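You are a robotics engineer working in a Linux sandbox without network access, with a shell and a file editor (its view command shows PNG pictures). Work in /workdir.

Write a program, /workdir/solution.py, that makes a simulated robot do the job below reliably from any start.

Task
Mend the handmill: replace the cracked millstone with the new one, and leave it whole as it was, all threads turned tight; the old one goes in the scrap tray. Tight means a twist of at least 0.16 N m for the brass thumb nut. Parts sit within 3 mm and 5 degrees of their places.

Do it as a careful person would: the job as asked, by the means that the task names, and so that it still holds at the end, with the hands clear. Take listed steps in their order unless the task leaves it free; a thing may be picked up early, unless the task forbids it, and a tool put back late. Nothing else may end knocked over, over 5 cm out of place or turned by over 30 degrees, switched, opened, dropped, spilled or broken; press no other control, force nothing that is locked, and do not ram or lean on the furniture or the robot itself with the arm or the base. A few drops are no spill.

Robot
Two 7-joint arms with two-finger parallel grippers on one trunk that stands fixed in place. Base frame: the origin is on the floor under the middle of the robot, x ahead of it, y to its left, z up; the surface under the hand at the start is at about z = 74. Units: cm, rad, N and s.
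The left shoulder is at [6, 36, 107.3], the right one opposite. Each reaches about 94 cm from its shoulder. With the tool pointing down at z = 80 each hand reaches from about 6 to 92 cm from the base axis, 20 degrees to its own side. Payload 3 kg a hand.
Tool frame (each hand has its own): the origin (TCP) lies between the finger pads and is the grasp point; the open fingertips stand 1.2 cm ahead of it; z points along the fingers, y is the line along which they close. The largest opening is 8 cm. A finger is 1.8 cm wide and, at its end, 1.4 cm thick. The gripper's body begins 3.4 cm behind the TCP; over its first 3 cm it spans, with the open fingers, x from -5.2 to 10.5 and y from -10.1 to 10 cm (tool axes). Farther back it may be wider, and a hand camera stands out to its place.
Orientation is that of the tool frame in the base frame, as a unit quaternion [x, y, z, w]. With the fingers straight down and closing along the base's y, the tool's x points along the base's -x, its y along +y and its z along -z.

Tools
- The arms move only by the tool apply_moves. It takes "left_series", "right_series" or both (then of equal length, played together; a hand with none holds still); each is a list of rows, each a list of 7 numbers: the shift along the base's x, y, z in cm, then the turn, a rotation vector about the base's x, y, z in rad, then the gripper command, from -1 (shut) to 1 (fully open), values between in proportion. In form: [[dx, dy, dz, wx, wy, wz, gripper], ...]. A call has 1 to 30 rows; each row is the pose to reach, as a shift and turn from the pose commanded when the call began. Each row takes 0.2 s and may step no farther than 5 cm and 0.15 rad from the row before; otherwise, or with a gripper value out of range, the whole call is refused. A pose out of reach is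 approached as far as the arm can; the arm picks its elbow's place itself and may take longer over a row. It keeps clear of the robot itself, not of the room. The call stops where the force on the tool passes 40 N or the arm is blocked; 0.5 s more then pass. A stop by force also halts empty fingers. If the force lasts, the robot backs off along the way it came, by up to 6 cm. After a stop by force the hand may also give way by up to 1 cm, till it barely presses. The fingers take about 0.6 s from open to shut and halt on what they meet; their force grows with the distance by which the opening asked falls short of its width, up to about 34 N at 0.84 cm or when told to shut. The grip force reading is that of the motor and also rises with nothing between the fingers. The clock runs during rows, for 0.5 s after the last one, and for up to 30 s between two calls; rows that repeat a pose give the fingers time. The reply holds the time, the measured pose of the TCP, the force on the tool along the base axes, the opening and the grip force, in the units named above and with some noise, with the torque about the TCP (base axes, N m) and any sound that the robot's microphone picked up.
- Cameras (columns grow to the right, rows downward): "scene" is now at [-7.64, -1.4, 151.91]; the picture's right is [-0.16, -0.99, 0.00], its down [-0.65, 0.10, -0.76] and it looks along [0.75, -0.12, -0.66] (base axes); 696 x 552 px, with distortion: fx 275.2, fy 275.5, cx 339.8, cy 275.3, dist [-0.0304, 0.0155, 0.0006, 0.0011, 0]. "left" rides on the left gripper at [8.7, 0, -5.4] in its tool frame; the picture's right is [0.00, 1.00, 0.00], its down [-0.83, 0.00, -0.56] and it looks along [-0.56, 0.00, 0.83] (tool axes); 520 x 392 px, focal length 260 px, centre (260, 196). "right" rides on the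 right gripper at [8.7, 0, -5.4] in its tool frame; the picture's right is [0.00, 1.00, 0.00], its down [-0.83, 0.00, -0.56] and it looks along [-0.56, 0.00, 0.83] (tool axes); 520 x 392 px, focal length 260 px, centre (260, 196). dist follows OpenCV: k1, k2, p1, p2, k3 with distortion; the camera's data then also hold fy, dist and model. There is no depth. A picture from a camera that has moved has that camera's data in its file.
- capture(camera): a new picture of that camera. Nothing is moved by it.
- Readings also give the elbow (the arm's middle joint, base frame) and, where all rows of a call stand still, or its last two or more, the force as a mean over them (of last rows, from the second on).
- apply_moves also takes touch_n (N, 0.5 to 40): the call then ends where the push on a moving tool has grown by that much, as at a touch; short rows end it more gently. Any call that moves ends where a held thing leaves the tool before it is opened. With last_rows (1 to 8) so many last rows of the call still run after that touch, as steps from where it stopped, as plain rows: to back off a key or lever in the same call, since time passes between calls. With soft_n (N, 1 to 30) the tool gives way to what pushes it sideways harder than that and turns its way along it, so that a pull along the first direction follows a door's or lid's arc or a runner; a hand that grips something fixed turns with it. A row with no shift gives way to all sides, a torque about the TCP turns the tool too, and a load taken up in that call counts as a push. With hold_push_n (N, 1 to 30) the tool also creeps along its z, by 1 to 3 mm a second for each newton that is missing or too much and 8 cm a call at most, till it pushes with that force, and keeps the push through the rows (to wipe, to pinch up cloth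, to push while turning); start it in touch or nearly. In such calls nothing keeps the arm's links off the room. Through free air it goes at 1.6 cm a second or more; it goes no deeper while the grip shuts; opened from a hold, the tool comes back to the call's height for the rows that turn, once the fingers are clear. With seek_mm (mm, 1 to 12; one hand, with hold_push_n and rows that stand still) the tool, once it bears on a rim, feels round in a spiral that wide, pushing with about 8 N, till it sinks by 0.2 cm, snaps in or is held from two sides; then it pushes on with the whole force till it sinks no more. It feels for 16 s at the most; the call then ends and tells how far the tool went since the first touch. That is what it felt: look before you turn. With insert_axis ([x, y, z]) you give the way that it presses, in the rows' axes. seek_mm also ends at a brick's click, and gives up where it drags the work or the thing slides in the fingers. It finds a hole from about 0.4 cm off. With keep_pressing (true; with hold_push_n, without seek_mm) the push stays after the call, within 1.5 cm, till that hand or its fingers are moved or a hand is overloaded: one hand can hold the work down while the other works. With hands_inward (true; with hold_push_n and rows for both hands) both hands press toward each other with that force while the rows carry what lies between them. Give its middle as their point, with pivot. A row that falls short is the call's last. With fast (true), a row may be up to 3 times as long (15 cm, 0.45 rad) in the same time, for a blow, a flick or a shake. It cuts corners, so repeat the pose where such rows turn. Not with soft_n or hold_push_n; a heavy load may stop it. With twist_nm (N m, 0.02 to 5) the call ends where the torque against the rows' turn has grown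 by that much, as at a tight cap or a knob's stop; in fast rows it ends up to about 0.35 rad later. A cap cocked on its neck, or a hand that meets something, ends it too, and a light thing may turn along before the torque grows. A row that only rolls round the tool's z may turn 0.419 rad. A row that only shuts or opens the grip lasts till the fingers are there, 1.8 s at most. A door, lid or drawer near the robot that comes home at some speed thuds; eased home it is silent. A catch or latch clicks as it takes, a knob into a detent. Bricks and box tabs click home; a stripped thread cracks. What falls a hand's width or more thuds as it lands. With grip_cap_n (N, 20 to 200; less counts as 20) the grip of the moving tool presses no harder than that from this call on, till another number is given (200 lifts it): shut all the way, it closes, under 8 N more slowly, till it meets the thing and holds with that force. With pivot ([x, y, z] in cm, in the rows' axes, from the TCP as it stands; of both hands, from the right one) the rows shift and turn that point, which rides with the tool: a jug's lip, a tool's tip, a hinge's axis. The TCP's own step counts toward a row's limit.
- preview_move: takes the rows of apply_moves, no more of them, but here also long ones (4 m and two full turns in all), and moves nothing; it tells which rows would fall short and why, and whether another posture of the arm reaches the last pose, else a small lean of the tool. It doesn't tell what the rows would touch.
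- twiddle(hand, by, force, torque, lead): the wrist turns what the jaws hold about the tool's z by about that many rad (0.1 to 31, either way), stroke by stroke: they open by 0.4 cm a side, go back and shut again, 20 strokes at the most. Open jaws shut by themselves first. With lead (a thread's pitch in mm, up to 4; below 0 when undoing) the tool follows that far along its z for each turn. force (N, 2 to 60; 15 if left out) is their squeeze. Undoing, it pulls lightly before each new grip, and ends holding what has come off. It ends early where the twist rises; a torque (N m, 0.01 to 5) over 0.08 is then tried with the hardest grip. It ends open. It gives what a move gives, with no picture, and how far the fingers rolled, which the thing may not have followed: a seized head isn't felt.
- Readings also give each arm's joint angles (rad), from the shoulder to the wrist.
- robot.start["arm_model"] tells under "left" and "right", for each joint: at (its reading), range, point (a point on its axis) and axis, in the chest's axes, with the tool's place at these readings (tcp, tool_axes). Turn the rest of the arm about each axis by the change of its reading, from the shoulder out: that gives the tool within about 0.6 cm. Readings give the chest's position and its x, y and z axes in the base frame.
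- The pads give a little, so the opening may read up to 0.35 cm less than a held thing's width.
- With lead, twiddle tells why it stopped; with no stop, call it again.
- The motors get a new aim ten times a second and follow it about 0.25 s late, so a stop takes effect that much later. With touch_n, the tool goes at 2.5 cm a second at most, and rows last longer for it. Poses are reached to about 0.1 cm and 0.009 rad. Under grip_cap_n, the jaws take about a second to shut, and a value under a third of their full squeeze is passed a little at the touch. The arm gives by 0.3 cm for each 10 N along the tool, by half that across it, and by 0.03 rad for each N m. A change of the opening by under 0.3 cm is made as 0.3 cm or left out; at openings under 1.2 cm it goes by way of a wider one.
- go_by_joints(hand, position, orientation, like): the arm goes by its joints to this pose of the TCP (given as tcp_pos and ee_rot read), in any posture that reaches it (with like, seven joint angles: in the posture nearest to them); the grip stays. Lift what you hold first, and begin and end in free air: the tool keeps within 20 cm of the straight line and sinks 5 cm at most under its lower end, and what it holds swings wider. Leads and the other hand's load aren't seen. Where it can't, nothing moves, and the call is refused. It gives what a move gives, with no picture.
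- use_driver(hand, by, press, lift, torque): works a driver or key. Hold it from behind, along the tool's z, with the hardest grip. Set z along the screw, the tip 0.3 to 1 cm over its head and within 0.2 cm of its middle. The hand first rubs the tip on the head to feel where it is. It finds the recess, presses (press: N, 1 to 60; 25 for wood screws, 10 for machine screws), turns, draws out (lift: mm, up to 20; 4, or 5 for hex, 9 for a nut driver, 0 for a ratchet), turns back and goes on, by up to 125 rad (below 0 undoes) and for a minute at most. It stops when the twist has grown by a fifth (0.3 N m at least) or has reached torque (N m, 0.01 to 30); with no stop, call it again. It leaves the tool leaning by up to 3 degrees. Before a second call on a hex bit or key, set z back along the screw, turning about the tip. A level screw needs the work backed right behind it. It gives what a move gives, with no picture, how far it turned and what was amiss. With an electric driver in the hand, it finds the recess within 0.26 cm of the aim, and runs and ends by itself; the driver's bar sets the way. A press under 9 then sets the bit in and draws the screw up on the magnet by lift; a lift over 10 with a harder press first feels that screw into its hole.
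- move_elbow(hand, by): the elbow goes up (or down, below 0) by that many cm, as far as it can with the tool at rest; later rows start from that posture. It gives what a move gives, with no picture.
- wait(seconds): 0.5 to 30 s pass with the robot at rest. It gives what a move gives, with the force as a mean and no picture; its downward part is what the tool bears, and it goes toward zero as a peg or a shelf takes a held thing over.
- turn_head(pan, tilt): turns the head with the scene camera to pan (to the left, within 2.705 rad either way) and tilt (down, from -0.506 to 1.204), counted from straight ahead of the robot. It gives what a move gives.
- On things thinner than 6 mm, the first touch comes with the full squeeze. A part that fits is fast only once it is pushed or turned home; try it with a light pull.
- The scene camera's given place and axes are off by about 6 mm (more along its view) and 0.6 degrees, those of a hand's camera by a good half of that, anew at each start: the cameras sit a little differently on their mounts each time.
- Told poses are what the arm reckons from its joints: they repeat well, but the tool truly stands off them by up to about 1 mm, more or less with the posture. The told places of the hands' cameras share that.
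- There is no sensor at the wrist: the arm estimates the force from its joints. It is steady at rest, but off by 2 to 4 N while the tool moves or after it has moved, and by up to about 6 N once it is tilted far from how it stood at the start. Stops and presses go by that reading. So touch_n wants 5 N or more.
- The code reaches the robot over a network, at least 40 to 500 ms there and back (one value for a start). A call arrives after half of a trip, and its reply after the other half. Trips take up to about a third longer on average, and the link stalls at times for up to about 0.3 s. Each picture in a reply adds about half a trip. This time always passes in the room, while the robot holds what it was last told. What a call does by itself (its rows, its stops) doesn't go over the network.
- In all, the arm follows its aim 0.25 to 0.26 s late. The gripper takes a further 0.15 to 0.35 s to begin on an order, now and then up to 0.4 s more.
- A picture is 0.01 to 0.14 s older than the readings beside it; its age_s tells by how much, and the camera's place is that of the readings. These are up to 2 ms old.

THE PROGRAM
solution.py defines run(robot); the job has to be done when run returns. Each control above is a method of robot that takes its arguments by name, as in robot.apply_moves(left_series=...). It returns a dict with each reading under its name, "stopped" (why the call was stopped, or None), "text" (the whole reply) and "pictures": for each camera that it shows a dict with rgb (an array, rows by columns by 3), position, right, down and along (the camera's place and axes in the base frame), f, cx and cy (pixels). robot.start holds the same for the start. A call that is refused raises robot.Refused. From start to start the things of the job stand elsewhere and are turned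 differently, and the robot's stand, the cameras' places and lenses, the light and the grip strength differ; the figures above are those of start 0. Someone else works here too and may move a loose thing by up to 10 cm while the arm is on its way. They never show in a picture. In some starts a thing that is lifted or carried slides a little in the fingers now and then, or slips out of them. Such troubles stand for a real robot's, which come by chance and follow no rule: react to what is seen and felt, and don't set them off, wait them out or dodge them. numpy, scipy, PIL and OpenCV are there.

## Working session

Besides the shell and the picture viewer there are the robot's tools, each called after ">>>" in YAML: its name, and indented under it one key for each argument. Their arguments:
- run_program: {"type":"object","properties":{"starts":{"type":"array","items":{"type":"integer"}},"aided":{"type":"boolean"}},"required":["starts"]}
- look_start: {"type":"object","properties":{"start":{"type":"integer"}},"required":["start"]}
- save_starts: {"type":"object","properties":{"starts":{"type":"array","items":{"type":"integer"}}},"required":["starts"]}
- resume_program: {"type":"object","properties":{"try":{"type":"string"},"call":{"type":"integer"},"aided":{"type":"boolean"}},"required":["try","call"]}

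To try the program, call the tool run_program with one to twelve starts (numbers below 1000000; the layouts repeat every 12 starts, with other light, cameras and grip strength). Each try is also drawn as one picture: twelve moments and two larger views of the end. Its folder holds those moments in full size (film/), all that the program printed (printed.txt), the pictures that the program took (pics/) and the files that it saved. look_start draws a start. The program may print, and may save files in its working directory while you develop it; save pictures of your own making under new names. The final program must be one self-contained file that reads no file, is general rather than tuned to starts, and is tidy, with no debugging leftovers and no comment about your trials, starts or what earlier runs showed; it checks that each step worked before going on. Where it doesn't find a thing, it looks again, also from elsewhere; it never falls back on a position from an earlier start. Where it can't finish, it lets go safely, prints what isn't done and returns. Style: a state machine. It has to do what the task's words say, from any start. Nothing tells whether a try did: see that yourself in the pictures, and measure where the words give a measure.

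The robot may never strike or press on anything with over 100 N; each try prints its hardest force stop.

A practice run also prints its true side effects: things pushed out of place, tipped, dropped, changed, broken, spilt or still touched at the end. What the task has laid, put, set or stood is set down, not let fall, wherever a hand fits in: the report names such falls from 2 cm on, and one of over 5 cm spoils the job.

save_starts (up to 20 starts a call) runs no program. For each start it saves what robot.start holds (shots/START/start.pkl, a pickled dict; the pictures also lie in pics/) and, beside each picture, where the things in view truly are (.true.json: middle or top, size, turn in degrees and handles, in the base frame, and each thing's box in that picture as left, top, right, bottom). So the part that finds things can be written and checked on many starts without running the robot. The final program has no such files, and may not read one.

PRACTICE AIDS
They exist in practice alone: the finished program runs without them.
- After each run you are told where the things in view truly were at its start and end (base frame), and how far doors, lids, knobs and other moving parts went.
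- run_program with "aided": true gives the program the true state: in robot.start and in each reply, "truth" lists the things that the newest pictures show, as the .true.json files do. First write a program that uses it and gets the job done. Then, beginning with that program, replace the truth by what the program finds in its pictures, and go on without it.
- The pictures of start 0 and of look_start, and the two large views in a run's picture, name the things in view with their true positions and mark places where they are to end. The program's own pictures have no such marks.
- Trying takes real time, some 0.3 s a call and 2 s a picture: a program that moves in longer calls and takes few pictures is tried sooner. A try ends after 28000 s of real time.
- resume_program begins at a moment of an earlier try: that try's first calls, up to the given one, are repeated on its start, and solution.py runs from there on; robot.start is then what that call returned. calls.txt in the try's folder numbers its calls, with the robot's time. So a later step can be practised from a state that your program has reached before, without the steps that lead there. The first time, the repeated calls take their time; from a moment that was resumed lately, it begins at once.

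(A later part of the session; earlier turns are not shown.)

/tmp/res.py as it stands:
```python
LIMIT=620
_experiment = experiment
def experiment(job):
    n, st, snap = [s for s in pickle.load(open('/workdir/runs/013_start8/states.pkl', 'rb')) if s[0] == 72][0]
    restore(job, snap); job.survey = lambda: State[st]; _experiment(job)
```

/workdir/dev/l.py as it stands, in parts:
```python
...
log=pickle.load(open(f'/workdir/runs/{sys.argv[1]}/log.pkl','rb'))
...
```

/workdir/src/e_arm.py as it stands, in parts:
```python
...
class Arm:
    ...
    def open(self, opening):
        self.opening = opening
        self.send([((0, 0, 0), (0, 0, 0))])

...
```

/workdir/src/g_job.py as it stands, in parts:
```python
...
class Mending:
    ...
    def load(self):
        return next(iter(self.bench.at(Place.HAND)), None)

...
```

```bash
cd /workdir && cat src/d_bench.py src/e_arm.py src/b_models.py
```

```text
# ---------------------------------------------------------------- the things and where they are

Place = Enum("Place", "UNKNOWN TABLE TRAY MILL ASTRAY HAND")
Pinch = namedtuple("Pinch", "point yaws width cost")


class Thing:
    """period is the turn after which it looks the same; seat and mouth are the heights over the
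    table at which it sits in the mill and at which it begins to fit on."""

    def __init__(self, name, shape, period, seat=None, mouth=None, pinches=()):
        self.name, self.shape, self.period = name, shape, period
        self.seat, self.mouth, self.pinches = seat, mouth, pinches
        self.pose, self.place, self.views, self.first_yaw = None, Place.UNKNOWN, [], 0.0
        self.moves = 0
        self.fallen = False  # it has left the fingers, and hasn't been set down properly since
        self.setbacks = []  # how the tool stood when something went wrong with it

    @property
    def middle(self):
        return apply(self.pose, self.shape.middle)

    @property
    def top(self):
        return apply(self.pose, self.shape.skin)[:, 2].max()


class Bench:
    """What is known of the table and the things on it."""

    def __init__(self):
        boss = [Pinch((0, 0, 3.1), around(4), 4.6, 0)]
        self.mill = Thing("mill", FRAME, np.pi / 2)
        self.tray = Thing("scrap tray", TRAY, np.pi)
        self.old = Thing("cracked stone", STONE, np.pi / 2, 5.0, SPINDLE_TOP, boss)
        self.new = Thing("new stone", STONE, np.pi / 2, 5.0, SPINDLE_TOP, boss)
        self.crank = Thing("crank", CRANK, 2 * np.pi, 7.2, 9.4, [
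            Pinch((8, 0, 6.2), around(2) + np.pi / 2, 2.0, 0), Pinch((8, 0, 6.2), around(8), 2.0, 2),
            Pinch((5.2, 0, 0.65), around(2), 2.14, 3), Pinch((0, 0, 0.65), around(2), 6.6, 3)])
        self.hopper = Thing("hopper", HOPPER, np.pi, 8.8, 13.65, [
            Pinch((0, 0, 4.9), around(16), 1.8, 0), Pinch((0, 0, 0.1), around(16), 4.3, 3)])
        self.nut = Thing("thumb nut", NUT, 0, 14.85, SPINDLE_TOP, [
            Pinch((0, 0, 1.35), around(16), 3.13, 0), Pinch((0, 0, 0.85), around(16), 3.13, 1)])
        self.stack = [self.new, self.crank, self.hopper, self.nut]
        self.parts = [self.old, *self.stack]
        self.things = [self.mill, self.tray, *self.parts]
        self.z = 74.0
        self.cells = np.stack(np.mgrid[30:130, -90:90], -1)
        self.table, self.top, self.clutter = None, None, []

    def points(self, mask):
        return np.c_[self.cells[mask], np.full(mask.sum(), self.z)]

    @property
    def ground(self):
        return [(self.table, level(z=self.z))]

    def solids(self, *without):
        return self.clutter + [(t.shape, t.pose) for t in self.things
                               if t.place is not Place.UNKNOWN and t not in without]

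    def at(self, *places):
        return [part for part in self.parts if part.place in places]

    def loose(self):
        return [thing for thing in self.things[1:] if thing.place in (Place.TABLE, Place.TRAY, Place.ASTRAY)]

    def height_of(self, point, *without):
        """How far a point is over whatever lies under it."""
        return min(30 * shape.hit(apply(inverse(T), point), -30 * T[2:3, :3])[0][0]
                   for shape, T in self.solids(*without) + self.ground)

    def seat_of(self, part):
        """Where a part belongs in the mill; the crank goes by the stone that it sits on."""
        yaw = part.first_yaw
        if part is self.crank and self.new.place is Place.MILL:
            yaw += wrap(yaw_of(self.new.pose) - yaw, np.pi / 2)
        return level(*self.mill.pose[:3, 3] + part.seat * UP, yaw)

    def bare_cells(self, views):
        """The largest patch of the table's plane that shows bare wood, and all cells that nothing known hides."""
        points = self.points(np.ones(self.cells.shape[:2], bool))
        seen = np.array([view.shows(points, self.solids()) for view in views])
        wood = np.array([view.colours[view.pixels(points)[:2]] == WOOD for view in views])
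        wood, seen = ((a & seen).any(0).reshape(self.cells.shape[:2]) for a in (wood, seen))
        labels, _ = ndimage.label(ndimage.binary_opening(wood, np.ones((4, 4))))
        return labels == max(np.bincount(labels[labels > 0], minlength=1).argmax(), 1), seen

    def map_table(self, views):
        x, y = self.cells[self.bare_cells(views)[0]].T
        if len(x) < 1000:
            return False
        (front, back), (right, left) = (
            (np.percentile([a[b == line].min() for line in set(b)], 60),
             np.percentile([a[b == line].max() for line in set(b)], rank)) for a, b, rank in ((x, y, 80), (y, x, 30)))
        self.table = Shape(WOOD, block(front, back, right, left, -4, 0))
        self.top = ((self.cells >= (front, right)) & (self.cells <= (back, left))).all(-1)
        return True

    def map_clutter(self, views):
        """Whatever is on the table, is larger than a part and isn't known counts as a tall obstacle."""
        self.clutter = []
        bare, seen = self.bare_cells(views)
        covered = ndimage.binary_closing(seen & ~bare, np.ones((9, 9))) & ~bare & self.top
        labels, count = ndimage.label(ndimage.binary_opening(covered, np.ones((13, 13))))
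        for label in range(1, count + 1):
            outline = cv2.approxPolyDP(cv2.convexHull(np.float32(self.cells[labels == label])), 0.8, True)
            self.clutter.append((Shape(UNKNOWN, upright_prism(outline[:, 0], 0, 28)), level(z=self.z)))

    def put(self, thing, T, views):
        """Note a thing's pose, and the kind of place that this is."""
        thing.place, thing.pose, thing.views = Place.ASTRAY, T, list(views)
        if tilt_of(T) > 0.08:
            return
        if thing.seat and apart(T, self.seat_of(thing)) < 0.4:
            thing.place, thing.pose = Place.MILL, level(*self.seat_of(thing)[:3, 3], yaw_of(T))
            if thing is self.crank and self.new.place is Place.MILL:  # the two turn as one
                self.new.pose = level(*self.new.pose[:3, 3], yaw_of(T))
        elif thing.seat and self.in_tray(thing):
            thing.place, thing.pose = Place.TRAY, standing(T, self.z + 0.4)
        elif abs(T[2, 3] - self.z) < 0.35:
            thing.place, thing.pose = Place.TABLE, standing(T, T[2, 3])

    def in_tray(self, part):
        skin = apply(inverse(self.tray.pose) @ part.pose, part.shape.skin)
        return (abs(skin[:, :2]) < TRAY.high[:2]).all() and skin[:, 2].min() < 1.0

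    def nut_in_hopper(self):
        x, y, z = apply(inverse(self.hopper.pose), self.nut.middle)
        return self.nut.place is Place.ASTRAY and np.hypot(x, y) < 3.9 and 1.5 < z < 5.5

    def locate(self, thing, views, any_way=False):
        """Search the views for a thing. Returns its likeliest pose, or None, and whether that is sure."""
        shape, others = thing.shape, self.solids(thing)
        scene, ground = others + self.ground, self.points(self.top)
        guesses = [(T, UPRIGHT) for T in search(views, shape, scene, ground, True)]
        if any_way:
            tumbled = search(views, shape, scene, ground, False)
            tumbled += [T @ CRANK_OVER for T in tumbled if thing is self.crank]
            guesses += [(T, ANY_WAY) for T in (thing.pose, self.seat_of(thing), *tumbled)]
        matches = []
        for T, spread in guesses:
            match = refine(views, shape, T, others, spread, ROUGH)
            play = gap([(shape, match.pose)], scene) if any_way else 0
            if play > -0.7:
                matches.append(match if abs(play) < 0.5 else match._replace(evidence=match.evidence / 2))
        if not matches:
            return None, False
        T = self.tell_apart(thing, likeliest(matches).pose, views, any_way)
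        if thing.pose is not None:
            T = spun_towards(T, thing.pose, thing.period)
        return T, presence(views, shape, T, scene) > 1

    def tell_apart(self, thing, T, views, any_way):
        """Choose among poses that look almost alike: the hopper's turns, and the nut's two ways up."""
        if thing is self.hopper:
            return best_spin(views, HOPPER, T, self.solids(thing), thing.period)
        if thing is self.nut and any_way:
            ways, spread, middle = (T, T @ NUT_OVER), ANY_WAY, apply(T, NUT.middle)
            height = self.height_of(middle, thing)
            if abs(T[2, 2]) > 0.97 and 0.1 < height < 1.6:
                flat = level(*middle - height * UP)
                ways, spread = (flat, lying(flat, NUT, (np.pi, 0, 0))), UPRIGHT
            return likeliest(refine(views, NUT, P, self.solids(thing), spread, ROUGH) for P in ways).pose
        return T

    def note_stack(self, views):
        """Note how the parts are turned in the mill as it stands at first."""
        for part in (self.old, self.crank, self.hopper, self.nut):
            self.put(part, self.seat_of(part), [])
        for part in (self.crank, self.hopper):
            part.pose = best_spin(views, part.shape, part.pose, self.solids(part, self.old), part.period)
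            part.first_yaw = yaw_of(part.pose)
        self.old.first_yaw = self.new.first_yaw = self.crank.first_yaw
        self.old.pose = self.seat_of(self.old)

    def fit_mill(self, views, blurs, calibrate=False):
        """Measure the mill's pose, with all that sits in it. Returns the change of the mount, and the support."""
        members, start = [self.mill, *self.at(Place.MILL)], self.mill.pose

        def arrange(x):
            change = start @ level(*x[:4]) @ inverse(start)
            return [(t.shape, change @ t.pose) for t in members], pose(x[4:7], x[7:]) if calibrate else np.eye(4)
        spread = [0.5, 0.5, 0.5, 0.02, 0.4, 0.4, 0.8] + [0.008] * 3 if calibrate else [0.05, 0.05, 0.02, 0.001]
        x, borne_out = fit(views, arrange, spread, blurs, self.solids(*members))
        (placed, mount), support = arrange(x), borne_out.mean()
        if support > 0.3:
            for thing, (_, T) in zip(members, placed):
                thing.pose = T
        return mount, support

    def confirm(self, thing, view, blurs=FINE):
        """Measure a resting thing anew, if the view shows it about where it was."""
        if thing.place is Place.MILL:
            self.fit_mill([view], FINE)
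        spread = {Place.MILL: ON_SPINDLE, Place.ASTRAY: ANY_WAY}.get(thing.place, UPRIGHT)
        views, others = [*thing.views[-3:], view], self.solids(thing)
        T = refine(views, thing.shape, thing.pose, others, spread, blurs).pose
        T = self.tell_apart(thing, T, views, thing.place is Place.ASTRAY or thing.fallen and len(views) > 1)
        if presence([view], thing.shape, T, others + self.ground) > 1:
            self.put(thing, T, views)
        else:
            thing.place = Place.UNKNOWN
        return thing.place is not Place.UNKNOWN

    def check_bystanders(self, view, *without):
        """Whether the loose things in view are where they were; those that aren't are looked for."""
        unmoved = True
        for thing in self.loose():
            if thing not in without:
                others = self.solids(thing) + self.ground
                in_view = view.shows(apply(thing.pose, thing.shape.skin) + 0.2 * UP, others + view.fingers)
                if in_view.mean() > 0.7 and presence([view], thing.shape, thing.pose, others) < 0.8:
                    self.spot_again(thing, view)
                    unmoved = False
        return unmoved

    def spot_again(self, thing, view):
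        thing.place = Place.UNKNOWN
        T, sure = self.locate(thing, [view])
        if sure:
            self.put(thing, T, [view])
        return sure


# ---------------------------------------------------------------- the arms

class Trouble(Exception):
    """A step didn't go as it should."""


class Arm:
    """One arm with its hand and camera. The readings are shared by both arms."""

    ROLL = 2.55
    ELBOW_UP = [0.0, -0.3, 0.0, 2.2, 0.0, 1.2, 0.0]

    def __init__(self, robot, readings, name):
        self.robot, self.readings, self.name = robot, readings, name
        self.side = 1 if name == "left" else -1
        self.shoulder = np.add(readings["chest position"], readings["arm_model"][name]["point"][0])
        self.home = tool_pose(self.shoulder + (46, -4 * self.side, 6), 0)
        self.mount, self.opening = np.eye(4), 8.0

    def read(self, what):
        return self.readings[f"{self.name}_{what}"]

    @property
    def pose(self):
        return pose(self.read("tcp_pos"), Rotation.from_quat(self.read("ee_rot")).as_rotvec())

    @property
    def width(self):
        return self.read("grip_width")

    def from_shoulder(self, T):
        return T[:3, 3] - 20.7 * T[:3, 2] - self.shoulder

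    def spare_reach(self, T):
        line = self.from_shoulder(T)
        ahead = line @ T[:3, 2]
        return 71.9 - np.hypot(ahead, norm(line - ahead * T[:3, 2]) - 8.8)

    def roll(self, T):
        """How far the wrist is rolled from the middle of its range."""
        x, y, _ = (0.4 * UP - unit(self.from_shoulder(T) * (1, 1, 0))) @ T[:3, :3]
        return wrap(np.arctan2(y, x) + self.side * np.pi / 4)

    def strain(self, T):
        """How awkward a pose is for the arm; infinite if it can't be taken."""
        spare, roll, lean = self.spare_reach(T), abs(self.roll(T)), np.pi - tilt_of(T)
        if spare < 0.3 or roll > self.ROLL + 0.2 or lean > 1.3:
            return np.inf
        return 0.25 * max(4 - spare, 0) + 0.5 * (roll / self.ROLL) ** 4 + 2 * lean + 2 * max(-T[2, 0], 0)

    def body(self, T, opening):
        """The hand and the wrist; the more the tool points outward, the less sure is the wrist's side."""
        yaw, outward = self.roll(T) - self.side * np.pi / 4, unit(self.from_shoulder(T)[:2]) @ T[:2, 2]
        doubts = (-outward, outward) if outward > 0.2 else (0,)
        return [(fingers(opening), T), (PALM, T)] + [(WRIST, T @ level(yaw=yaw + 1.3 * doubt)) for doubt in doubts]

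    def coordinates(self, T):
        """Position, swing from the vertical, and yaw as the wrist has to be wound for it."""
        swing = unit(np.cross(-UP, T[:3, 2])) * (np.pi - tilt_of(T))
        x, y, _ = (pose(turn=-swing) @ T)[:3, 1]
        line = self.from_shoulder(T)
        wound = np.arctan2(line[1], line[0]) + self.roll(T) - self.side * np.pi / 4
        return np.r_[T[:3, 3], swing, wound + wrap(np.arctan2(-x, y) - wound)]

    def line(self, A, B, step):
        a, b = self.coordinates(A), self.coordinates(B)
        count = 1 + int(max(norm((b - a)[:3]) / step, (norm((b - a)[3:6]) + abs((b - a)[6])) / 0.14))
        return [pose(c[:3], c[3:6]) @ tool_pose((0, 0, 0), c[6]) for c in np.linspace(a, b, count + 1)]

    def call(self, control, **arguments):
        reply = getattr(self.robot, control)(**arguments)
        self.readings.update(reply)
        if "left the tool" in (reply["stopped"] or ""):
            raise Trouble("a part slipped from the fingers")
        return reply

    def series(self, steps):
        return {f"{self.name}_series": [[*map(float, shift), *map(float, turn), self.opening / 4 - 1]
                                        for shift, turn in steps]}

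    def send(self, steps, **options):
        return self.call("apply_moves", **self.series(steps), **options)["stopped"]

    def can_pass(self, *poses):
        way = [self.pose]
        for T in poses:
            way += self.line(way[-1], T, 10)[:0:-9][::-1]
        steps = [difference(way[0], way[0])]
        for T in way[1:]:
            shift, turn = difference(way[0], T)
            steps.append((shift, min(turn, turn - 2 * np.pi * unit(turn), key=lambda t: norm(t - steps[-1][1]))))
        return "fall short" not in self.robot.preview_move(**self.series(steps[1:]))["text"]

    def move(self, poses, step, **options):
        """Go straight from pose to pose. Returns why the move was stopped, or None."""
        way = [self.pose]
        for T in poses:
            way += self.line(way[-1], T, step)[1:]
        for i in range(0, len(way) - 1, 21):
            stopped = self.send([difference(way[i], P) for P in way[i + 1:i + 22]], **options)
            if stopped:
                return stopped
        shift, turn = difference(self.pose, way[-1])
        return "out of reach" if norm(shift) > 0.7 or norm(turn) > 0.06 else None

    def feel(self, T, force=8, step=0.5):
        """Go slowly, and stop at a touch. Returns whether the way was free."""
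        return not self.move([T], step, touch_n=force)

    def go(self, *poses, step=4.0, **options):
        stopped = self.move(poses, step, **options)
        if stopped:
            raise Trouble(f"the {self.name} hand didn't get through: {stopped}")

    def creep(self, T, force=10):
        self.go(T, step=0.5, touch_n=force)

    def settle(self, T):
        for _ in range(3):
            shift, turn = difference(self.pose, T)
            if norm(shift * (1, 1, 0.4)) > 0.06 or norm(turn) > 0.01:
                self.creep(T)

    def straighten(self):
        """At home, bring the elbow back up from wherever it has drifted."""
        self.call("go_by_joints", hand=self.name, position=self.home[:3, 3].tolist(),
                  orientation=Rotation.from_matrix(self.home[:3, :3]).as_quat().tolist(), like=self.ELBOW_UP)

    def open(self, opening):
        self.opening = opening
        self.send([((0, 0, 0), (0, 0, 0))])

    def wind(self, way, pitch=0.0):
        """Roll the wrist to one end (1 is anticlockwise from above) along a thread. Returns the rise."""
        angle = way * self.ROLL - self.roll(self.pose)
        angles = np.linspace(0, angle, 2 + int(abs(angle) / 0.4))[1:]
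        if self.send([(pitch * a / (2 * np.pi) * UP, a * UP) for a in angles]):
            raise Trouble("the wrist was stopped while turning the nut")
        return pitch * angle / (2 * np.pi)

    def look(self):
        picture = self.call("capture", camera=self.name)["pictures"][self.name]
        return View(picture, self.mount, self.pose, round(self.width, 1))

    def viewpoints(self, target, distance, floor):
        """Poses in reach and no lower than floor, from which the camera sees a point from three sides."""
        outward = unit((target - self.shoulder) * (1, 1, 0))
        for turn, lean in ((0.0, 0.0), (1.5, 0.0), (2.85, 0.6)):
            T = tool_pose(target, np.arctan2(outward[1], outward[0]) - self.side * turn, lean)
            T = T @ pose((0.45 * distance - 8.7, 0, 5.4 - 0.9 * distance))
            T[2, 3] = max(T[2, 3], floor + 4 * lean)
            for _ in range(80):
                if self.spare_reach(T) < 1.5:
                    T = moved(T, -0.5 * outward)
            yield T


# ---------------------------------------------------------------- models
# A part's origin lies at its foot, on the mill's axis; its x points along the crank.

SPINDLE_TOP, PITCH, THREAD, TROUGH = 16.0, 0.125, 0.74, 6.7
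FRAME = Shape([STAINED, WOOD] + [GREY] * 7,
              slab(10.78, 10.78, 0, 1.5), drum(9.4, 1.5, 4.2, drum(8.6, 1.49, 4.21)), drum(5.85, 1.5, 5.0),
              drum(0.5, 5.0, 14.7), drum(0.4, 14.7, SPINDLE_TOP - 0.1),
              *[block(x - 0.48, x + 0.48, y - 0.48, y + 0.48, 1.5, 2.0) for x in (-9.2, 9.2) for y in (-9.2, 9.2)])
EYE = drum(1.7, -0.01, 4.41)
STONE = Shape(GREY, drum(5.6, 0, 1.9, EYE), drum((5.6, 5.45), 1.9, 2.2, EYE), slab(2.3, 2.3, 2.2, 4.4, EYE))
CRANK = Shape([RED, RED, WOOD, WOOD],
              slab(3.3, 3.3, 0, 1.3, slab(2.37, 2.37, -0.01, 1.31)), block(3.3, 9.2, -1.07, 1.07, 0, 1.3),
              drum(1.0, 1.3, 6.92, x=8), drum((1.0, 0.6), 6.92, 7.5, x=8))
CRANK_OVER = pose((0, 0, 1.3), (np.pi, 0, 0))
THROAT = drum(1.38, -0.01, 1.31)
HOPPER = Shape(GREY, drum(1.65, 0, 0.6, THROAT), drum(2.15, 0.6, 1.3, THROAT),
               drum((2.0, 4.2), 1.3, 4.57, drum((1.83, 3.92), 1.29, 4.58)),
               drum(0.9, 2.35, 6.0, drum(0.55, 2.34, 6.01)), slab(2.45, 0.08, 2.4, 3.36, widen=1.26))
BORE = drum(0.43, -0.01, 1.71)
NUT = Shape(BRASS, drum(0.6, 0, 0.5, BORE), drum((1.49, 1.59), 0.5, 0.6, BORE), drum(1.59, 0.6, 1.6, BORE),
            drum((1.59, 1.49), 1.6, 1.7, BORE))
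NUT_OVER = pose((0, 0, 2.2), (np.pi, 0, 0))
TRAY = Shape(RED, slab(8.7, 7.72, 0, 2.55, slab(8.3, 7.33, 0.4, 2.56, widen=1.047), widen=1.034))

PALM = Shape(UNKNOWN, slab(2.0, 10.1, -4.6, -3.4), slab(2.6, 10.3, -11, -4.6), drum(5.0, -28, -11),
             block(-5.2, -2.8, -1.9, 1.9, -10, -4.4), block(6.7, 10.7, -1.7, 1.7, -8.5, -3.6),
             block(3.0, 10.0, -0.8, 0.8, -10, -7.5))
WRIST = Shape(UNKNOWN, block(0, 15, -8, 8, -27, -15))


@functools.lru_cache(maxsize=64)
def fingers(opening):
    """Both fingers, in the tool's frame."""
    a = opening / 2
    return Shape(UNKNOWN, block(-0.9, 0.9, a, a + 1.4, -1.2, 1.2), block(-0.9, 0.9, -a - 1.4, -a, -1.2, 1.2),
                 block(-1.1, 1.1, a, a + 2.7, -3.6, -1.2), block(-1.1, 1.1, -a - 2.7, -a, -3.6, -1.2))
```

```bash
cd /workdir && cat dev/pr.sh dev/sum.sh dev/mk.sh dev/res.sh; dev/pr.sh 018_start16 215 344 170 | grep -vE "^[0-9]+ [0-9]+ (held|fit_mill)" | tail -50
```

```text
#!/bin/bash
# pr.sh run from to width
sed 's/  */ /g; s/\[ /[/g; s/apply_moves the force on the tool changed by as much as was asked; the c/touch/; s/ \[\]$//; s/ cpu [0-9]*//' /workdir/runs/$1/out.txt | awk -v a=${2:-0} -v b=${3:-99999} '($1+0>=a && $1+0<=b) || $1+0==0' | cut -c1-${4:-170}
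#!/bin/bash
# one-screen summary of runs
for r in "$@"; do f=$r/out.txt; echo "== $r $(tail -1 $f | cut -d' ' -f1,2) | $(cut -c1-110 $r/printed.txt | tail -2 | tr '\n' ' ') | short $(grep -c 'fall short' $f)"
grep -E "!!|False|Traceback|Error|heard|plan .* None" $f | sed 's/  */ /g; s/\[ /[/g' | cut -c1-140 | head -${N:-8}; done
#!/bin/bash
# mk.sh final | dev [extra.py]
cd /workdir
if [ "$1" = final ]; then cat src/[a-z]_*.py > solution.py; else cat src/[a-z]_*.py dev/footer.py $2 > solution.py; fi
python3 -m py_compile solution.py && wc -l solution.py; rm -rf __pycache__
#!/bin/bash
# res.sh run call [extra.py]: build a solution.py that goes on from the first state logged at that call
cat > /tmp/res.py <<F
$(cat ${3:-/dev/null})
_experiment = experiment
def experiment(job):
    n, st, snap = [s for s in pickle.load(open('/workdir/runs/$1/states.pkl', 'rb')) if s[0] == $2][0]
    restore(job, snap); job.survey = lambda: State[st]; _experiment(job)
F
/workdir/dev/mk.sh dev /tmp/res.py
245 540 FIT
246 540 mill [73.04 0.04 73.95] sup 0.55
250 545 mill [73.05 0.04 73.94] sup 0.51
251 551 stop apply_moves stopped in row 21 (left hand): the force on the tool changed [72.99 -0.06 87.83] F [-1.3, -0.6, 1.9]
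251 551 RELEASE
254 556 mill [73.05 0.03 73.94] sup 0.56
254 556 confirm hopper True MILL sup 0.76 ag 1.95 [73.05 0.03 85.74] yaw 90.5 tilt 0.0 | err(0) [0.05 0.03 -0.06] yaw -0.5 tt 0
254 556 DECIDE
257 562 plan thumb nut MILL left pick [75.98 15.99 75.33 -0. -0. -1.2 ] put [73.05 0.03 90.14 -0. 0. -1.57] g [0. 0. 1.35] op 5.5 tip 0 cpu_ 37
257 562 APPROACH
260 568 confirm thumb nut True TABLE sup 0.82 ag 1.96 [75.98 16. 74.85] yaw -4.5 tilt 0.0 | err(0) [0.08 0.1 0.05] yaw 0.0 tt 0
260 568 GRIP
264 576 confirm thumb nut True TABLE sup 0.73 ag 1.67 [75.99 16. 74.81] yaw -2.6 tilt 0.0 | err(0) [0.09 0.1 0.01] yaw 0.0 tt 0
266 580 LIFT
268 582 CARRY
269 588 FIT
271 590 mill [73.03 0.08 73.93] sup 0.53
274 594 mill [73.03 0.07 73.93] sup 0.52
277 600 stop apply_moves stopped in row 12 (left hand): the force on the tool changed [72.99 -0.05 90.86] F [-1.3, -0.2, 1.6]
280 607 stop apply_moves stopped in row 5 (left hand): the force on the tool changed [73.04 -0.06 90.77] F [-1.5, 0.6, 0.8]
280 607 SCREW
310 674 TIGHTEN
313 840 !! Trouble("the nut doesn't get tight")
313 840 RECOVER
315 844 DECIDE
315 844 FIND
323 862 locate thumb nut True sup 0.75 ag 1.86 [73.04 0.06 89.67] yaw -152.6 tilt 1.2 | err(0) [0.04 0.06 -0.03] yaw 0.0 tt 0
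323 862 DECIDE
327 877 plan thumb nut MILL right pick [73.03 0.07 90.13 0. -0. 1.26] put [73.03 0.07 90.13 0. -0. 1.18] g [0. 0. 1.35] op 5.5 tip 0 cpu_ 44
327 877 APPROACH
330 883 mill [72.91 0.02 73.93] sup 0.52
330 883 confirm thumb nut True MILL sup 0.53 ag 1.42 [72.91 0.02 89.63] yaw -152.8 tilt 0.0 | err(0) [-0.09 0.02 -0.07] yaw 0.0 tt 0
330 883 GRIP
333 888 mill [72.95 0.07 73.92] sup 0.49
333 888 confirm thumb nut True MILL sup 0.75 ag 1.86 [72.95 0.07 89.62] yaw -152.5 tilt 0.0 | err(0) [-0.05 0.07 -0.08] yaw -0.0 tt 0
334 891 TIGHTEN
336 1006 stop twiddle the twist at the wrist rose to the torque asked for [72.96 -0.01 90.12] F [-1.4, -1.1, -0.3] ['fingers rolled: 4.416']
336 1006 RELEASE
339 1011 mill [72.89 0.09 73.93] sup 0.55
339 1011 confirm thumb nut True MILL sup 0.76 ag 1.89 [72.89 0.09 89.63] yaw -157.7 tilt 0.0 | err(0) [-0.11 0.09 -0.07] yaw -0.0 tt 0
339 1011 DECIDE
339 1011 INSPECT mem 251
342 1019 confirm scrap tray True TABLE sup 0.56 ag 1.50 [70.66 -29.99 75.28] yaw 91.1 tilt 0.0 | err(0) [-0.04 0.01 -0.02] yaw 0.1 tt 0
342 1019 confirm cracked stone True TRAY sup 0.80 ag 2.03 [70.46 -29.82 76.56] yaw -111.6 tilt 0.0 | err(0) [-0.04 -0.02 -0.04] yaw 0.4 tt 0
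344 1023 mill [72.91 0.05 73.92] sup 0.57
344 1023 confirm crank True MILL sup 0.61 ag 1.52 [72.95 -2.9 84.87] yaw -89.2 tilt 0.0 | err(0) [-0.05 0.1 -0.03] yaw -0.2 tt 0
344 1023 mill [72.91 0.05 73.92] sup 0.56
344 1023 confirm hopper True MILL sup 0.61 ag 1.62 [72.91 0.05 85.72] yaw 90.1 tilt 0.0 | err(0) [-0.09 0.05 -0.08] yaw -0.9 tt 0
344 1023 mill [72.91 0.05 73.92] sup 0.56
344 1023 confirm thumb nut True MILL sup 0.80 ag 1.82 [72.91 0.05 89.62] yaw -159.2 tilt 0.0 | err(0) [-0.09 0.05 -0.08] yaw -0.0 tt 0
```

```bash
cd /workdir && cat dev/l.py; python3 - <<'E'
import pickle
L=pickle.load(open('runs/018_start16/log.pkl','rb'))
print(type(L),len(L),type(L[0]), len(L[0]))
for i,e in enumerate(L):
    if 'twiddle' in str(e[0])+str(e[1])[:30]:
        print(i,[str(x)[:200] for x in e[:2]])
        r=e[-1] if isinstance(e[-1],dict) else e[2]
        print(r['text'][:900]); print('--')
E
```

```text
import pickle,sys,numpy as np
np.set_printoptions(suppress=True,precision=2,linewidth=200)
log=pickle.load(open(f'/workdir/runs/{sys.argv[1]}/log.pkl','rb'))
for n,name,k,o in log:
    if int(sys.argv[2])<=n<=int(sys.argv[3]):
        h=k.get('hand') or k.get('camera') or ('left' if 'left_series' in k else 'right')
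        s=k.get(h+'_series')
        print(n,name,h,s and (len(s),np.array(s[-1])),{a:b for a,b in k.items() if 'series' not in a})
        if name=='preview_move': print('   ',o['text'][:400])
        elif name!='capture': print('   ',(o.get('stopped') or '')[:80],np.array(o[h+'_tcp_pos']),'F',o[h+'_contact_force'],'q',np.array(o[h+'_joint angles']),'w',o[h+'_grip_width'], [l[:200] for l in o['text'].split('\n') if 'short' in l or 'note' in l])
<class 'list'> 348 <class 'tuple'> 4
310 ['311', 'twiddle']
t: 725.8
left_tcp_pos: [73.0, 0.04, 90.08]
left_ee_rot: [0.602, 0.798, -0.005, -0.001]
left_contact_force: [1.2, 0.7, 1.1]
left_mean force: [1.21, 0.64, 1.21]
left_ft_torque: [-0.03, 0.05, 0.1]
left_grip_width: 4.84
left_gripper_force: 0.1
left_joint angles: [0.349, 0.881, 0.218, 1.183, -0.178, 1.098, -0.723]
left_elbow: [33.09, 24.2, 121.2]
right_tcp_pos: [51.99, -31.95, 113.31]
right_ee_rot: [-0.002, 1.0, -0.001, 0.0]
right_contact_force: [0.2, -0.9, 0.2]
right_mean force: [0.18, -0.99, 0.2]
right_ft_torque: [0.11, -0.08, 0.09]
right_grip_width: 4.39
right_gripper_force: 0.1
right_joint angles: [0.03, -0.3, 0.054, 2.234, 0.014, 1.208, 0.072]
right_elbow: [4.5, -35.6, 139.9]
chest position: [0.0, 0.01, 107.29]
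chest axes: [[1.0, 0.0, 0.0], [0.0, 1.0, 0.0], [0.0, 0.0, 1.0]]
head pan, tilt: [-0.009, 0.744]
fingers rolled: 12.008
strokes: 6
--
311 ['312', 'twiddle']
t: 778.1
left_tcp_pos: [72.89, -0.01, 90.21]
left_ee_rot: [0.936, -0.352, 0.0, 0.0]
left_contact_force: [-1.7, -0.2, 1.0]
left_mean force: [-2.05, 0.4, 0.64]
left_ft_torque: [0.09, -0.34, 0.09]
left_grip_width: 4.84
left_gripper_force: 0.0
left_joint angles: [0.12, 0.96, 0.599, 1.173, -0.529, 1.157, -3.138]
left_elbow: [35.02, 27.81, 119.81]
right_tcp_pos: [51.99, -31.96, 113.31]
right_ee_rot: [-0.002, 1.0, -0.001, 0.0]
right_contact_force: [-0.7, -0.3, -1.3]
right_mean force: [-0.65, -0.37, -1.29]
right_ft_torque: [0.04, -0.14, 0.18]
right_grip_width: 4.39
right_gripper_force: 0.0
right_joint angles: [0.03, -0.3, 0.054, 2.234, 0.014, 1.208, 0.072]
right_elbow: [4.5, -35.6, 139.9]
chest position: [0.0, 0.01, 107.29]
chest axes: [[1.0, 0.0, 0.0], [0.0, 1.0, 0.0], [0.0, 0.0, 1.0]]
head pan, tilt: [-0.009, 0.744]
fingers rolled: 12.008
strokes: 5
--
312 ['313', 'twiddle']
t: 839.5
left_tcp_pos: [72.93, -0.09, 90.41]
left_ee_rot: [0.997, -0.075, 0.003, 0.0]
left_contact_force: [-0.6, -0.2, 0.7]
left_mean force: [-0.87, 0.04, 0.81]
left_ft_torque: [0.03, -0.06, -0.03]
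left_grip_width: 4.85
left_gripper_force: 0.1
left_joint angles: [0.169, 0.929, 0.511, 1.183, -0.45, 1.133, -2.597]
left_elbow: [34.5, 27.0, 120.49]
right_tcp_pos: [51.99, -31.95, 113.31]
right_ee_rot: [-0.002, 1.0, -0.001, 0.0]
right_contact_force: [-0.9, -0.1, -0.9]
right_mean force: [-0.83, -0.12, -0.81]
right_ft_torque: [-0.03, -0.08, -0.03]
right_grip_width: 4.39
right_gripper_force: 0.0
right_joint angles: [0.03, -0.3, 0.054, 2.234, 0.014, 1.208, 0.072]
right_elbow: [4.5, -35.6, 139.9]
chest position: [0.0, 0.01, 107.29]
chest axes: [[1.0, 0.0, 0.0], [0.0, 1.0, 0.0], [0.0, 0.0, 1.0]]
head pan, tilt: [-0.009, 0.744]
fingers rolled: 12.008
strokes: 5
--
334 ['335', 'twiddle']
t: 952.5
left_tcp_pos: [51.99, 32.03, 113.33]
left_ee_rot: [-0.002, 1.0, 0.0, 0.0]
left_contact_force: [-1.0, 0.5, 1.0]
left_mean force: [-1.01, 0.55, 1.03]
left_ft_torque: [0.05, -0.2, 0.03]
left_grip_width: 8.0
left_gripper_force: 0.0
left_joint angles: [-0.002, -0.302, 0.08, 2.234, 0.026, 1.208, 0.068]
left_elbow: [4.5, 35.3, 139.91]
right_tcp_pos: [72.99, -0.06, 90.13]
right_ee_rot: [0.633, 0.774, -0.002, 0.003]
right_contact_force: [-1.4, -0.3, -0.8]
right_mean force: [-1.43, -0.24, -0.75]
right_ft_torque: [0.1, -0.2, 0.13]
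right_grip_width: 4.84
right_gripper_force: 0.0
right_joint angles: [0.618, 0.878, -0.19, 1.185, 0.157, 1.096, 1.792]
right_elbow: [30.89, -20.2, 121.3]
chest position: [0.0, 0.01, 107.29]
chest axes: [[1.0, 0.0, 0.0], [0.0, 1.0, 0.0], [0.0, 0.0, 1.0]]
head pan, tilt: [-0.009, 0.744]
fingers rolled: 12.008
strokes: 6
--
335 ['336', 'twiddle']
t: 1006.3
left_tcp_pos: [51.99, 32.03, 113.33]
left_ee_rot: [-0.002, 1.0, 0.0, 0.0]
left_contact_force: [0.0, -1.2, 1.1]
left_mean force: [-0.05, -1.21, 1.14]
left_ft_torque: [0.29, -0.18, 0.0]
left_grip_width: 8.0
left_gripper_force: 0.0
left_joint angles: [-0.002, -0.302, 0.08, 2.234, 0.026, 1.208, 0.068]
left_elbow: [4.5, 35.3, 139.91]
right_tcp_pos: [72.96, -0.01, 90.12]
right_ee_rot: [0.98, 0.197, 0.0, 0.0]
right_contact_force: [-1.4, -1.1, -0.3]
right_mean force: [-1.35, -1.04, -0.3]
right_ft_torque: [0.22, -0.1, 0.05]
right_grip_width: 4.84
right_gripper_force: 0.0
right_joint angles: [0.127, 0.96, 0.585, 1.171, -0.517, 1.154, -2.82]
right_elbow: [35.0, -27.71, 119.8]
chest position: [0.0, 0.01, 107.29]
chest axes: [[1.0, 0.0, 0.0], [0.0, 1.0, 0.0], [0.0, 0.0, 1.0]]
head pan, tilt: [-0.009, 0.744]
fingers rolled: 4.416
strokes: 5
stopped: the twist at the wrist rose to the torque 
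--
```

```bash
cd /workdir && grep -h "twiddle" runs/01[78]_start*/out.txt | cut -c1-150; for r in runs/01[78]_start*; do grep -E " TIGHTEN| SCREW" -A1 $r/out.txt | grep -E "TIGHTEN|twiddle" | cut -d' ' -f1-3 | tr '\n' ';'; echo; done
```

```text
305 615     stop twiddle the twist at the wrist rose to the torque asked for [73.04 -4.87 90.37] F [-0.8, -1.5, 0.4] ['fingers rolled: 7.33']
303 582     stop twiddle the twist at the wrist rose to the torque asked for [73.03  9.99 90.09] F [-0.3, -0.3, 0.5] ['fingers rolled: 7.051']
306 624     stop twiddle the twist at the wrist rose to the torque asked for [72.99 -0.   90.24] F [-0.5, -2.6, -0.9] ['fingers rolled: 6.929']
362 703     stop twiddle the twist at the wrist rose to the torque asked for [73.03 -0.09 90.33] F [1.7, -0.4, -0.3] ['fingers rolled: 6.65']
297 700     stop twiddle the twist at the wrist rose to the torque asked for [73.03 -9.93 90.19] F [1.3, 1.4, 1.7] ['fingers rolled: 7.086']
553 1308     stop twiddle the twist at the wrist rose to the torque asked for [73.01 -9.98 90.19] F [0.2, 2.2, 0.0] ['fingers rolled: 6.632']
288 573     stop twiddle the twist at the wrist rose to the torque asked for [72.96  9.96 90.18] F [-0.1, 0.0, 0.4] ['fingers rolled: 6.824']
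308 674     stop twiddle the twist at the wrist rose to the torque asked for [77.99  5.02 89.97] F [0.1, 0.0, 0.9] ['fingers rolled: 7.069']
297 652     stop twiddle the twist at the wrist rose to the torque asked for [73.02 -0.05 90.29] F [0.9, -1.8, -0.6] ['fingers rolled: 7.994']
301 692     stop twiddle the twist at the wrist rose to the torque asked for [72.99 -0.03 90.13] F [-1.0, 2.3, 0.8] ['fingers rolled: 6.807']
300 648     stop twiddle the twist at the wrist rose to the torque asked for [72.95 -0.02 90.12] F [2.8, -0.8, -1.4] ['fingers rolled: 3.944']
374 748     stop twiddle the twist at the wrist rose to the torque asked for [72.97  4.97 90.14] F [0.3, 0.3, -1.3] ['fingers rolled: 6.807']
324 668     stop twiddle the twist at the wrist rose to the torque asked for [72.95 -5.01 90.04] F [0.5, 0.0, 0.9] ['fingers rolled: 7.069']
445 1019     stop twiddle the twist at the wrist rose to the torque asked for [73.   -0.01 90.19] F [0.7, 1.0, 0.1] ['fingers rolled: 6.824']
337 650     stop twiddle the twist at the wrist rose to the torque asked for [73.01  0.08 90.1 ] F [0.1, 0.3, 0.2] ['fingers rolled: 6.824']
336 1006     stop twiddle the twist at the wrist rose to the torque asked for [72.96 -0.01 90.12] F [-1.4, -1.1, -0.3] ['fingers rolled: 4.416']
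348 672     stop twiddle the twist at the wrist rose to the torque asked for [ 73.07 -10.02  90.35] F [1.1, 1.5, -0.9] ['fingers rolled: 7.191']
366 802     stop twiddle the twist at the wrist rose to the torque asked for [78.02  5.02 90.24] F [-0.1, 0.5, 2.1] ['fingers rolled: 7.191']
279 570     stop twiddle the twist at the wrist rose to the torque asked for [72.99 -0.06 90.05] F [0.5, 1.2, -1.0] ['fingers rolled: 6.807']
304 585 TIGHTEN;305 615 ;
302 552 TIGHTEN;303 582 ;
305 595 TIGHTEN;306 624 ;
361 674 TIGHTEN;362 703 ;

296 663 TIGHTEN;297 700 ;552 1269 TIGHTEN;553 1308 ;
287 544 TIGHTEN;288 573 ;
307 636 TIGHTEN;308 674 ;
296 618 TIGHTEN;297 652 ;
300 662 TIGHTEN;301 692 ;
298 547 TIGHTEN;300 648 ;
373 718 TIGHTEN;374 748 ;
323 630 TIGHTEN;324 668 ;

444 990 TIGHTEN;445 1019 ;
336 622 TIGHTEN;337 650 ;
310 674 TIGHTEN;334 891 TIGHTEN;336 1006 ;
347 642 TIGHTEN;348 672 ;
365 772 TIGHTEN;366 802 ;
278 540 TIGHTEN;279 570 ;
```

```bash
cd /workdir && ls runs/018_start16 | grep -v state.pkl; python3 dev/l.py 018_start16 275 312 | cut -c1-175 | grep -v "^[0-9]* capture"
```

```text
003_survey.pkl
004_survey.pkl
006_calibrate.pkl
008_calibrate.pkl
010_calibrate.pkl
015_calibrate.pkl
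017_calibrate.pkl
019_calibrate.pkl
026_approach.pkl
029_grip.pkl
074_lift.pkl
077_setdown.pkl
083_release.pkl
089_approach.pkl
092_grip.pkl
095_lift.pkl
099_setdown.pkl
104_release.pkl
112_approach.pkl
115_grip.pkl
121_lift.pkl
124_setdown.pkl
129_release.pkl
136_approach.pkl
139_grip.pkl
145_lift.pkl
148_setdown.pkl
153_release.pkl
160_approach.pkl
163_grip.pkl
166_lift.pkl
169_fit.pkl
174_fit.pkl
180_release.pkl
187_approach.pkl
190_grip.pkl
193_lift.pkl
195_fit.pkl
199_fit.pkl
205_release.pkl
212_approach.pkl
215_grip.pkl
218_lift.pkl
225_find.pkl
227_find.pkl
229_find.pkl
236_approach.pkl
239_grip.pkl
243_lift.pkl
246_fit.pkl
250_fit.pkl
254_release.pkl
260_approach.pkl
264_grip.pkl
268_lift.pkl
271_fit.pkl
274_fit.pkl
318_find.pkl
321_find.pkl
323_find.pkl
330_approach.pkl
333_grip.pkl
339_release.pkl
342_inspect.pkl
344_inspect.pkl
calls.txt
film
film.png
log.pkl
out.txt
pics
printed.txt
solution.py
states.pkl
275 apply_moves left (1, array([-0.02, -0.06,  0.  ,  0.  ,  0.  , -0.  , -1.  ])) {'touch_n': 10}
     [72.89 -0.05 91.93] F [0.5, 0.4, 2.0] q [ 0.62  0.85 -0.19  1.19  0.15  1.11  1.69] w 3.11 []
276 apply_moves left (1, array([ 0.07,  0.02,  0.03,  0.  ,  0.  , -0.  , -1.  ])) {'touch_n': 10}
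     [73.   -0.04 91.98] F [-0.5, 0.0, 1.0] q [ 0.62  0.85 -0.19  1.18  0.15  1.12  1.69] w 3.11 []
277 apply_moves left (16, array([ 0. ,  0. , -1.6,  0. ,  0. , -0. , -1. ])) {'touch_n': 6}
    stopped in row 12 (left hand): the force on the tool changed by as much as was a [72.99 -0.05 90.86] F [-1.3, -0.2, 1.6] q [ 0.61  0.87 -0.18  1.19  0.16  1.1   1.69] w 3.
278 apply_moves left (1, array([-0.  , -0.  , -0.08,  0.  ,  0.  ,  0.  , -1.  ])) {}
     [72.99 -0.05 90.86] F [0.2, -3.1, 2.4] q [ 0.62  0.87 -0.19  1.18  0.15  1.1   1.7 ] w 3.11 []
279 apply_moves left (13, array([-0. , -0. , -0.1, -0. , -0. , -5.1, -1. ])) {}
     [73.04 -0.06 90.77] F [-1.1, 0.8, 3.1] q [ 0.11  0.97  0.63  1.15 -0.56  1.19 -3.11] w 3.11 []
280 apply_moves left (6, array([ 0. ,  0. ,  0.7, -0. , -0. ,  0. , -1. ])) {'touch_n': 6}
    stopped in row 5 (left hand): the force on the tool changed by as much as was as [73.04 -0.06 90.77] F [-1.5, 0.6, 0.8] q [ 0.11  0.97  0.63  1.15 -0.56  1.19 -3.11] w 3.1
281 apply_moves left (1, array([0.  , 0.  , 0.  , 0.  , 0.  , 0.  , 0.06])) {}
     [73.05 -0.06 90.78] F [-1.0, 0.4, 1.8] q [ 0.11  0.97  0.63  1.15 -0.56  1.19 -3.11] w 4.21 []
282 apply_moves left (13, array([0.  , 0.  , 0.  , 0.  , 0.  , 5.11, 0.06])) {}
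     [73.05 -0.   90.82] F [0.6, -0.9, 1.4] q [ 0.62  0.87 -0.2   1.18  0.16  1.11  1.71] w 4.21 []
283 apply_moves left (1, array([-0.02,  0.07, -0.05, -0.01, -0.  , -0.  ,  0.06])) {'touch_n': 10}
     [73.03  0.01 90.72] F [-1.5, -0.8, 2.5] q [ 0.62  0.87 -0.19  1.19  0.17  1.1   1.69] w 4.21 []
284 apply_moves left (1, array([0.  , 0.06, 0.05, 0.  , 0.  , 0.01, 0.06])) {'touch_n': 10}
     [73.01  0.12 90.74] F [0.3, 0.4, 2.1] q [ 0.62  0.87 -0.2   1.18  0.16  1.1   1.7 ] w 4.21 []
285 apply_moves left (1, array([ 0.,  0.,  0.,  0.,  0.,  0., -1.])) {}
     [73.02  0.1  90.73] F [0.9, 0.2, 2.1] q [ 0.62  0.87 -0.2   1.18  0.16  1.11  1.7 ] w 3.12 []
286 apply_moves left (13, array([-0.  , -0.  , -0.1 , -0.  , -0.  , -5.11, -1.  ])) {}
     [72.93  0.06 90.62] F [-2.8, -1.2, 1.5] q [ 0.1   0.97  0.63  1.17 -0.55  1.18 -3.11] w 3.12 []
287 apply_moves left (1, array([0.  , 0.  , 0.  , 0.  , 0.  , 0.  , 0.06])) {}
     [72.98  0.09 90.69] F [-0.5, -0.5, 0.2] q [ 0.1   0.97  0.63  1.16 -0.55  1.18 -3.11] w 4.22 []
288 apply_moves left (13, array([0.  , 0.  , 0.  , 0.  , 0.  , 5.11, 0.06])) {}
     [72.96  0.18 90.66] F [-0.2, 0.7, 1.1] q [ 0.62  0.87 -0.2   1.19  0.17  1.1   1.7 ] w 4.22 []
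289 apply_moves left (1, array([ 0.07, -0.11,  0.01,  0.  , -0.  , -0.  ,  0.06])) {'touch_n': 10}
     [72.97  0.04 90.66] F [-0.3, -1.2, 2.4] q [ 0.62  0.87 -0.2   1.19  0.17  1.1   1.7 ] w 4.22 []
290 apply_moves left (1, array([ 0.06,  0.03,  0.01,  0.  , -0.  ,  0.01,  0.06])) {'touch_n': 10}
     [73.15  0.01 90.71] F [-0.7, 0.3, 1.8] q [ 0.62  0.88 -0.2   1.18  0.17  1.1   1.7 ] w 4.22 []
291 apply_moves left (1, array([-0.12,  0.06, -0.04,  0.  , -0.  , -0.  ,  0.06])) {'touch_n': 10}
     [72.97  0.15 90.67] F [0.6, -1.4, 0.9] q [ 0.62  0.87 -0.2   1.19  0.17  1.1   1.7 ] w 4.22 []
292 apply_moves left (1, array([ 0.,  0.,  0.,  0.,  0.,  0., -1.])) {}
     [73.02  0.13 90.66] F [2.8, -1.9, 1.2] q [ 0.62  0.87 -0.2   1.19  0.17  1.1   1.7 ] w 3.12 []
293 apply_moves left (13, array([-0.  , -0.  , -0.1 , -0.  , -0.  , -5.11, -1.  ])) {}
     [72.9   0.09 90.58] F [-4.4, 0.1, 3.4] q [ 0.1   0.96  0.63  1.17 -0.55  1.17 -3.1 ] w 3.12 []
294 apply_moves left (1, array([0.  , 0.  , 0.  , 0.  , 0.  , 0.  , 0.06])) {}
     [73.    0.07 90.58] F [-1.4, -0.8, 2.5] q [ 0.11  0.97  0.62  1.16 -0.55  1.17 -3.1 ] w 4.22 []
295 apply_moves left (13, array([0.  , 0.  , 0.  , 0.  , 0.  , 5.1 , 0.06])) {}
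     [73.01  0.11 90.58] F [0.3, 0.7, 0.8] q [ 0.62  0.87 -0.2   1.19  0.17  1.1   1.69] w 4.22 []
296 apply_moves left (1, array([ 0.,  0.,  0.,  0.,  0.,  0., -1.])) {}
     [73.04  0.09 90.58] F [0.9, 0.7, 1.0] q [ 0.62  0.87 -0.2   1.18  0.17  1.1   1.69] w 3.11 []
297 apply_moves left (13, array([-0. , -0. , -0.1, -0. , -0. , -5.1, -1. ])) {}
     [72.93  0.06 90.46] F [-2.5, 0.4, 2.7] q [ 0.1   0.97  0.63  1.17 -0.55  1.17 -3.1 ] w 3.11 []
298 apply_moves left (1, array([0.  , 0.  , 0.  , 0.  , 0.  , 0.  , 0.06])) {}
     [72.99  0.06 90.46] F [0.4, 0.6, 2.1] q [ 0.1   0.97  0.62  1.17 -0.55  1.17 -3.1 ] w 4.21 []
299 apply_moves left (13, array([0.  , 0.  , 0.  , 0.  , 0.  , 5.1 , 0.06])) {}
     [72.96  0.13 90.51] F [-0.4, -0.3, 0.3] q [ 0.63  0.87 -0.21  1.19  0.17  1.1   1.7 ] w 4.21 []
300 apply_moves left (1, array([ 0.07, -0.06, -0.04, -0.  ,  0.  , -0.  ,  0.06])) {'touch_n': 10}
     [73.06  0.05 90.45] F [0.3, 0.8, 1.1] q [ 0.62  0.88 -0.2   1.18  0.17  1.1   1.69] w 4.21 []
301 apply_moves left (1, array([-0.03,  0.02,  0.02, -0.  , -0.  ,  0.01,  0.06])) {'touch_n': 10}
     [73.    0.02 90.47] F [-0.2, 0.3, 1.2] q [ 0.62  0.87 -0.2   1.19  0.18  1.09  1.7 ] w 4.21 []
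302 apply_moves left (1, array([ 0.,  0.,  0.,  0.,  0.,  0., -1.])) {}
     [73.01  0.02 90.45] F [1.4, -0.2, 1.8] q [ 0.62  0.87 -0.2   1.19  0.18  1.1   1.7 ] w 3.09 []
303 apply_moves left (13, array([-0.  , -0.  , -0.1 , -0.  , -0.  , -5.11, -1.  ])) {}
     [72.96  0.02 90.33] F [-3.3, 0.1, 1.2] q [ 0.1   0.96  0.62  1.18 -0.55  1.16 -3.1 ] w 3.09 []
304 apply_moves left (1, array([0.  , 0.  , 0.  , 0.  , 0.  , 0.  , 0.06])) {}
     [72.97  0.02 90.34] F [0.4, -1.2, 0.9] q [ 0.1   0.96  0.62  1.18 -0.55  1.16 -3.1 ] w 4.19 []
305 apply_moves left (13, array([0.  , 0.  , 0.  , 0.  , 0.  , 5.11, 0.06])) {}
     [73.05  0.11 90.32] F [0.2, -0.1, 0.0] q [ 0.62  0.87 -0.2   1.2   0.18  1.09  1.7 ] w 4.19 []
306 apply_moves left (1, array([ 0.,  0.,  0.,  0.,  0.,  0., -1.])) {}
     [73.03  0.06 90.36] F [-1.0, 1.6, 0.1] q [ 0.62  0.87 -0.2   1.2   0.18  1.09  1.7 ] w 3.12 []
307 apply_moves left (13, array([-0.  , -0.  , -0.1 , -0.  , -0.  , -5.11, -1.  ])) {}
     [72.97  0.01 90.24] F [-4.3, 0.0, 1.6] q [ 0.1   0.97  0.62  1.18 -0.55  1.16 -3.1 ] w 3.12 []
308 apply_moves left (1, array([0.  , 0.  , 0.  , 0.  , 0.  , 0.  , 0.06])) {}
     [72.97  0.01 90.25] F [0.4, -0.9, 1.6] q [ 0.1   0.96  0.62  1.18 -0.55  1.16 -3.1 ] w 4.22 []
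309 apply_moves left (13, array([0.  , 0.  , 0.  , 0.  , 0.  , 5.1 , 0.06])) {}
     [73.01  0.09 90.2 ] F [-0.8, -0.1, 1.4] q [ 0.62  0.87 -0.2   1.2   0.18  1.08  1.69] w 4.22 []
310 apply_moves left (1, array([ 0.,  0.,  0.,  0.,  0.,  0., -1.])) {}
     [73.01  0.06 90.2 ] F [0.3, -0.4, 2.2] q [ 0.62  0.87 -0.2   1.2   0.18  1.08  1.68] w 3.13 []
311 twiddle left None {'hand': 'left', 'by': 12, 'force': 25, 'torque': 0.3, 'lead': 1.25}
     [73.    0.04 90.08] F [1.2, 0.7, 1.1] q [ 0.35  0.88  0.22  1.18 -0.18  1.1  -0.72] w 4.84 []
312 twiddle left None {'hand': 'left', 'by': 12, 'force': 25, 'torque': 0.3, 'lead': 1.25}
     [72.89 -0.01 90.21] F [-1.7, -0.2, 1.0] q [ 0.12  0.96  0.6   1.17 -0.53  1.16 -3.14] w 4.84 []
```

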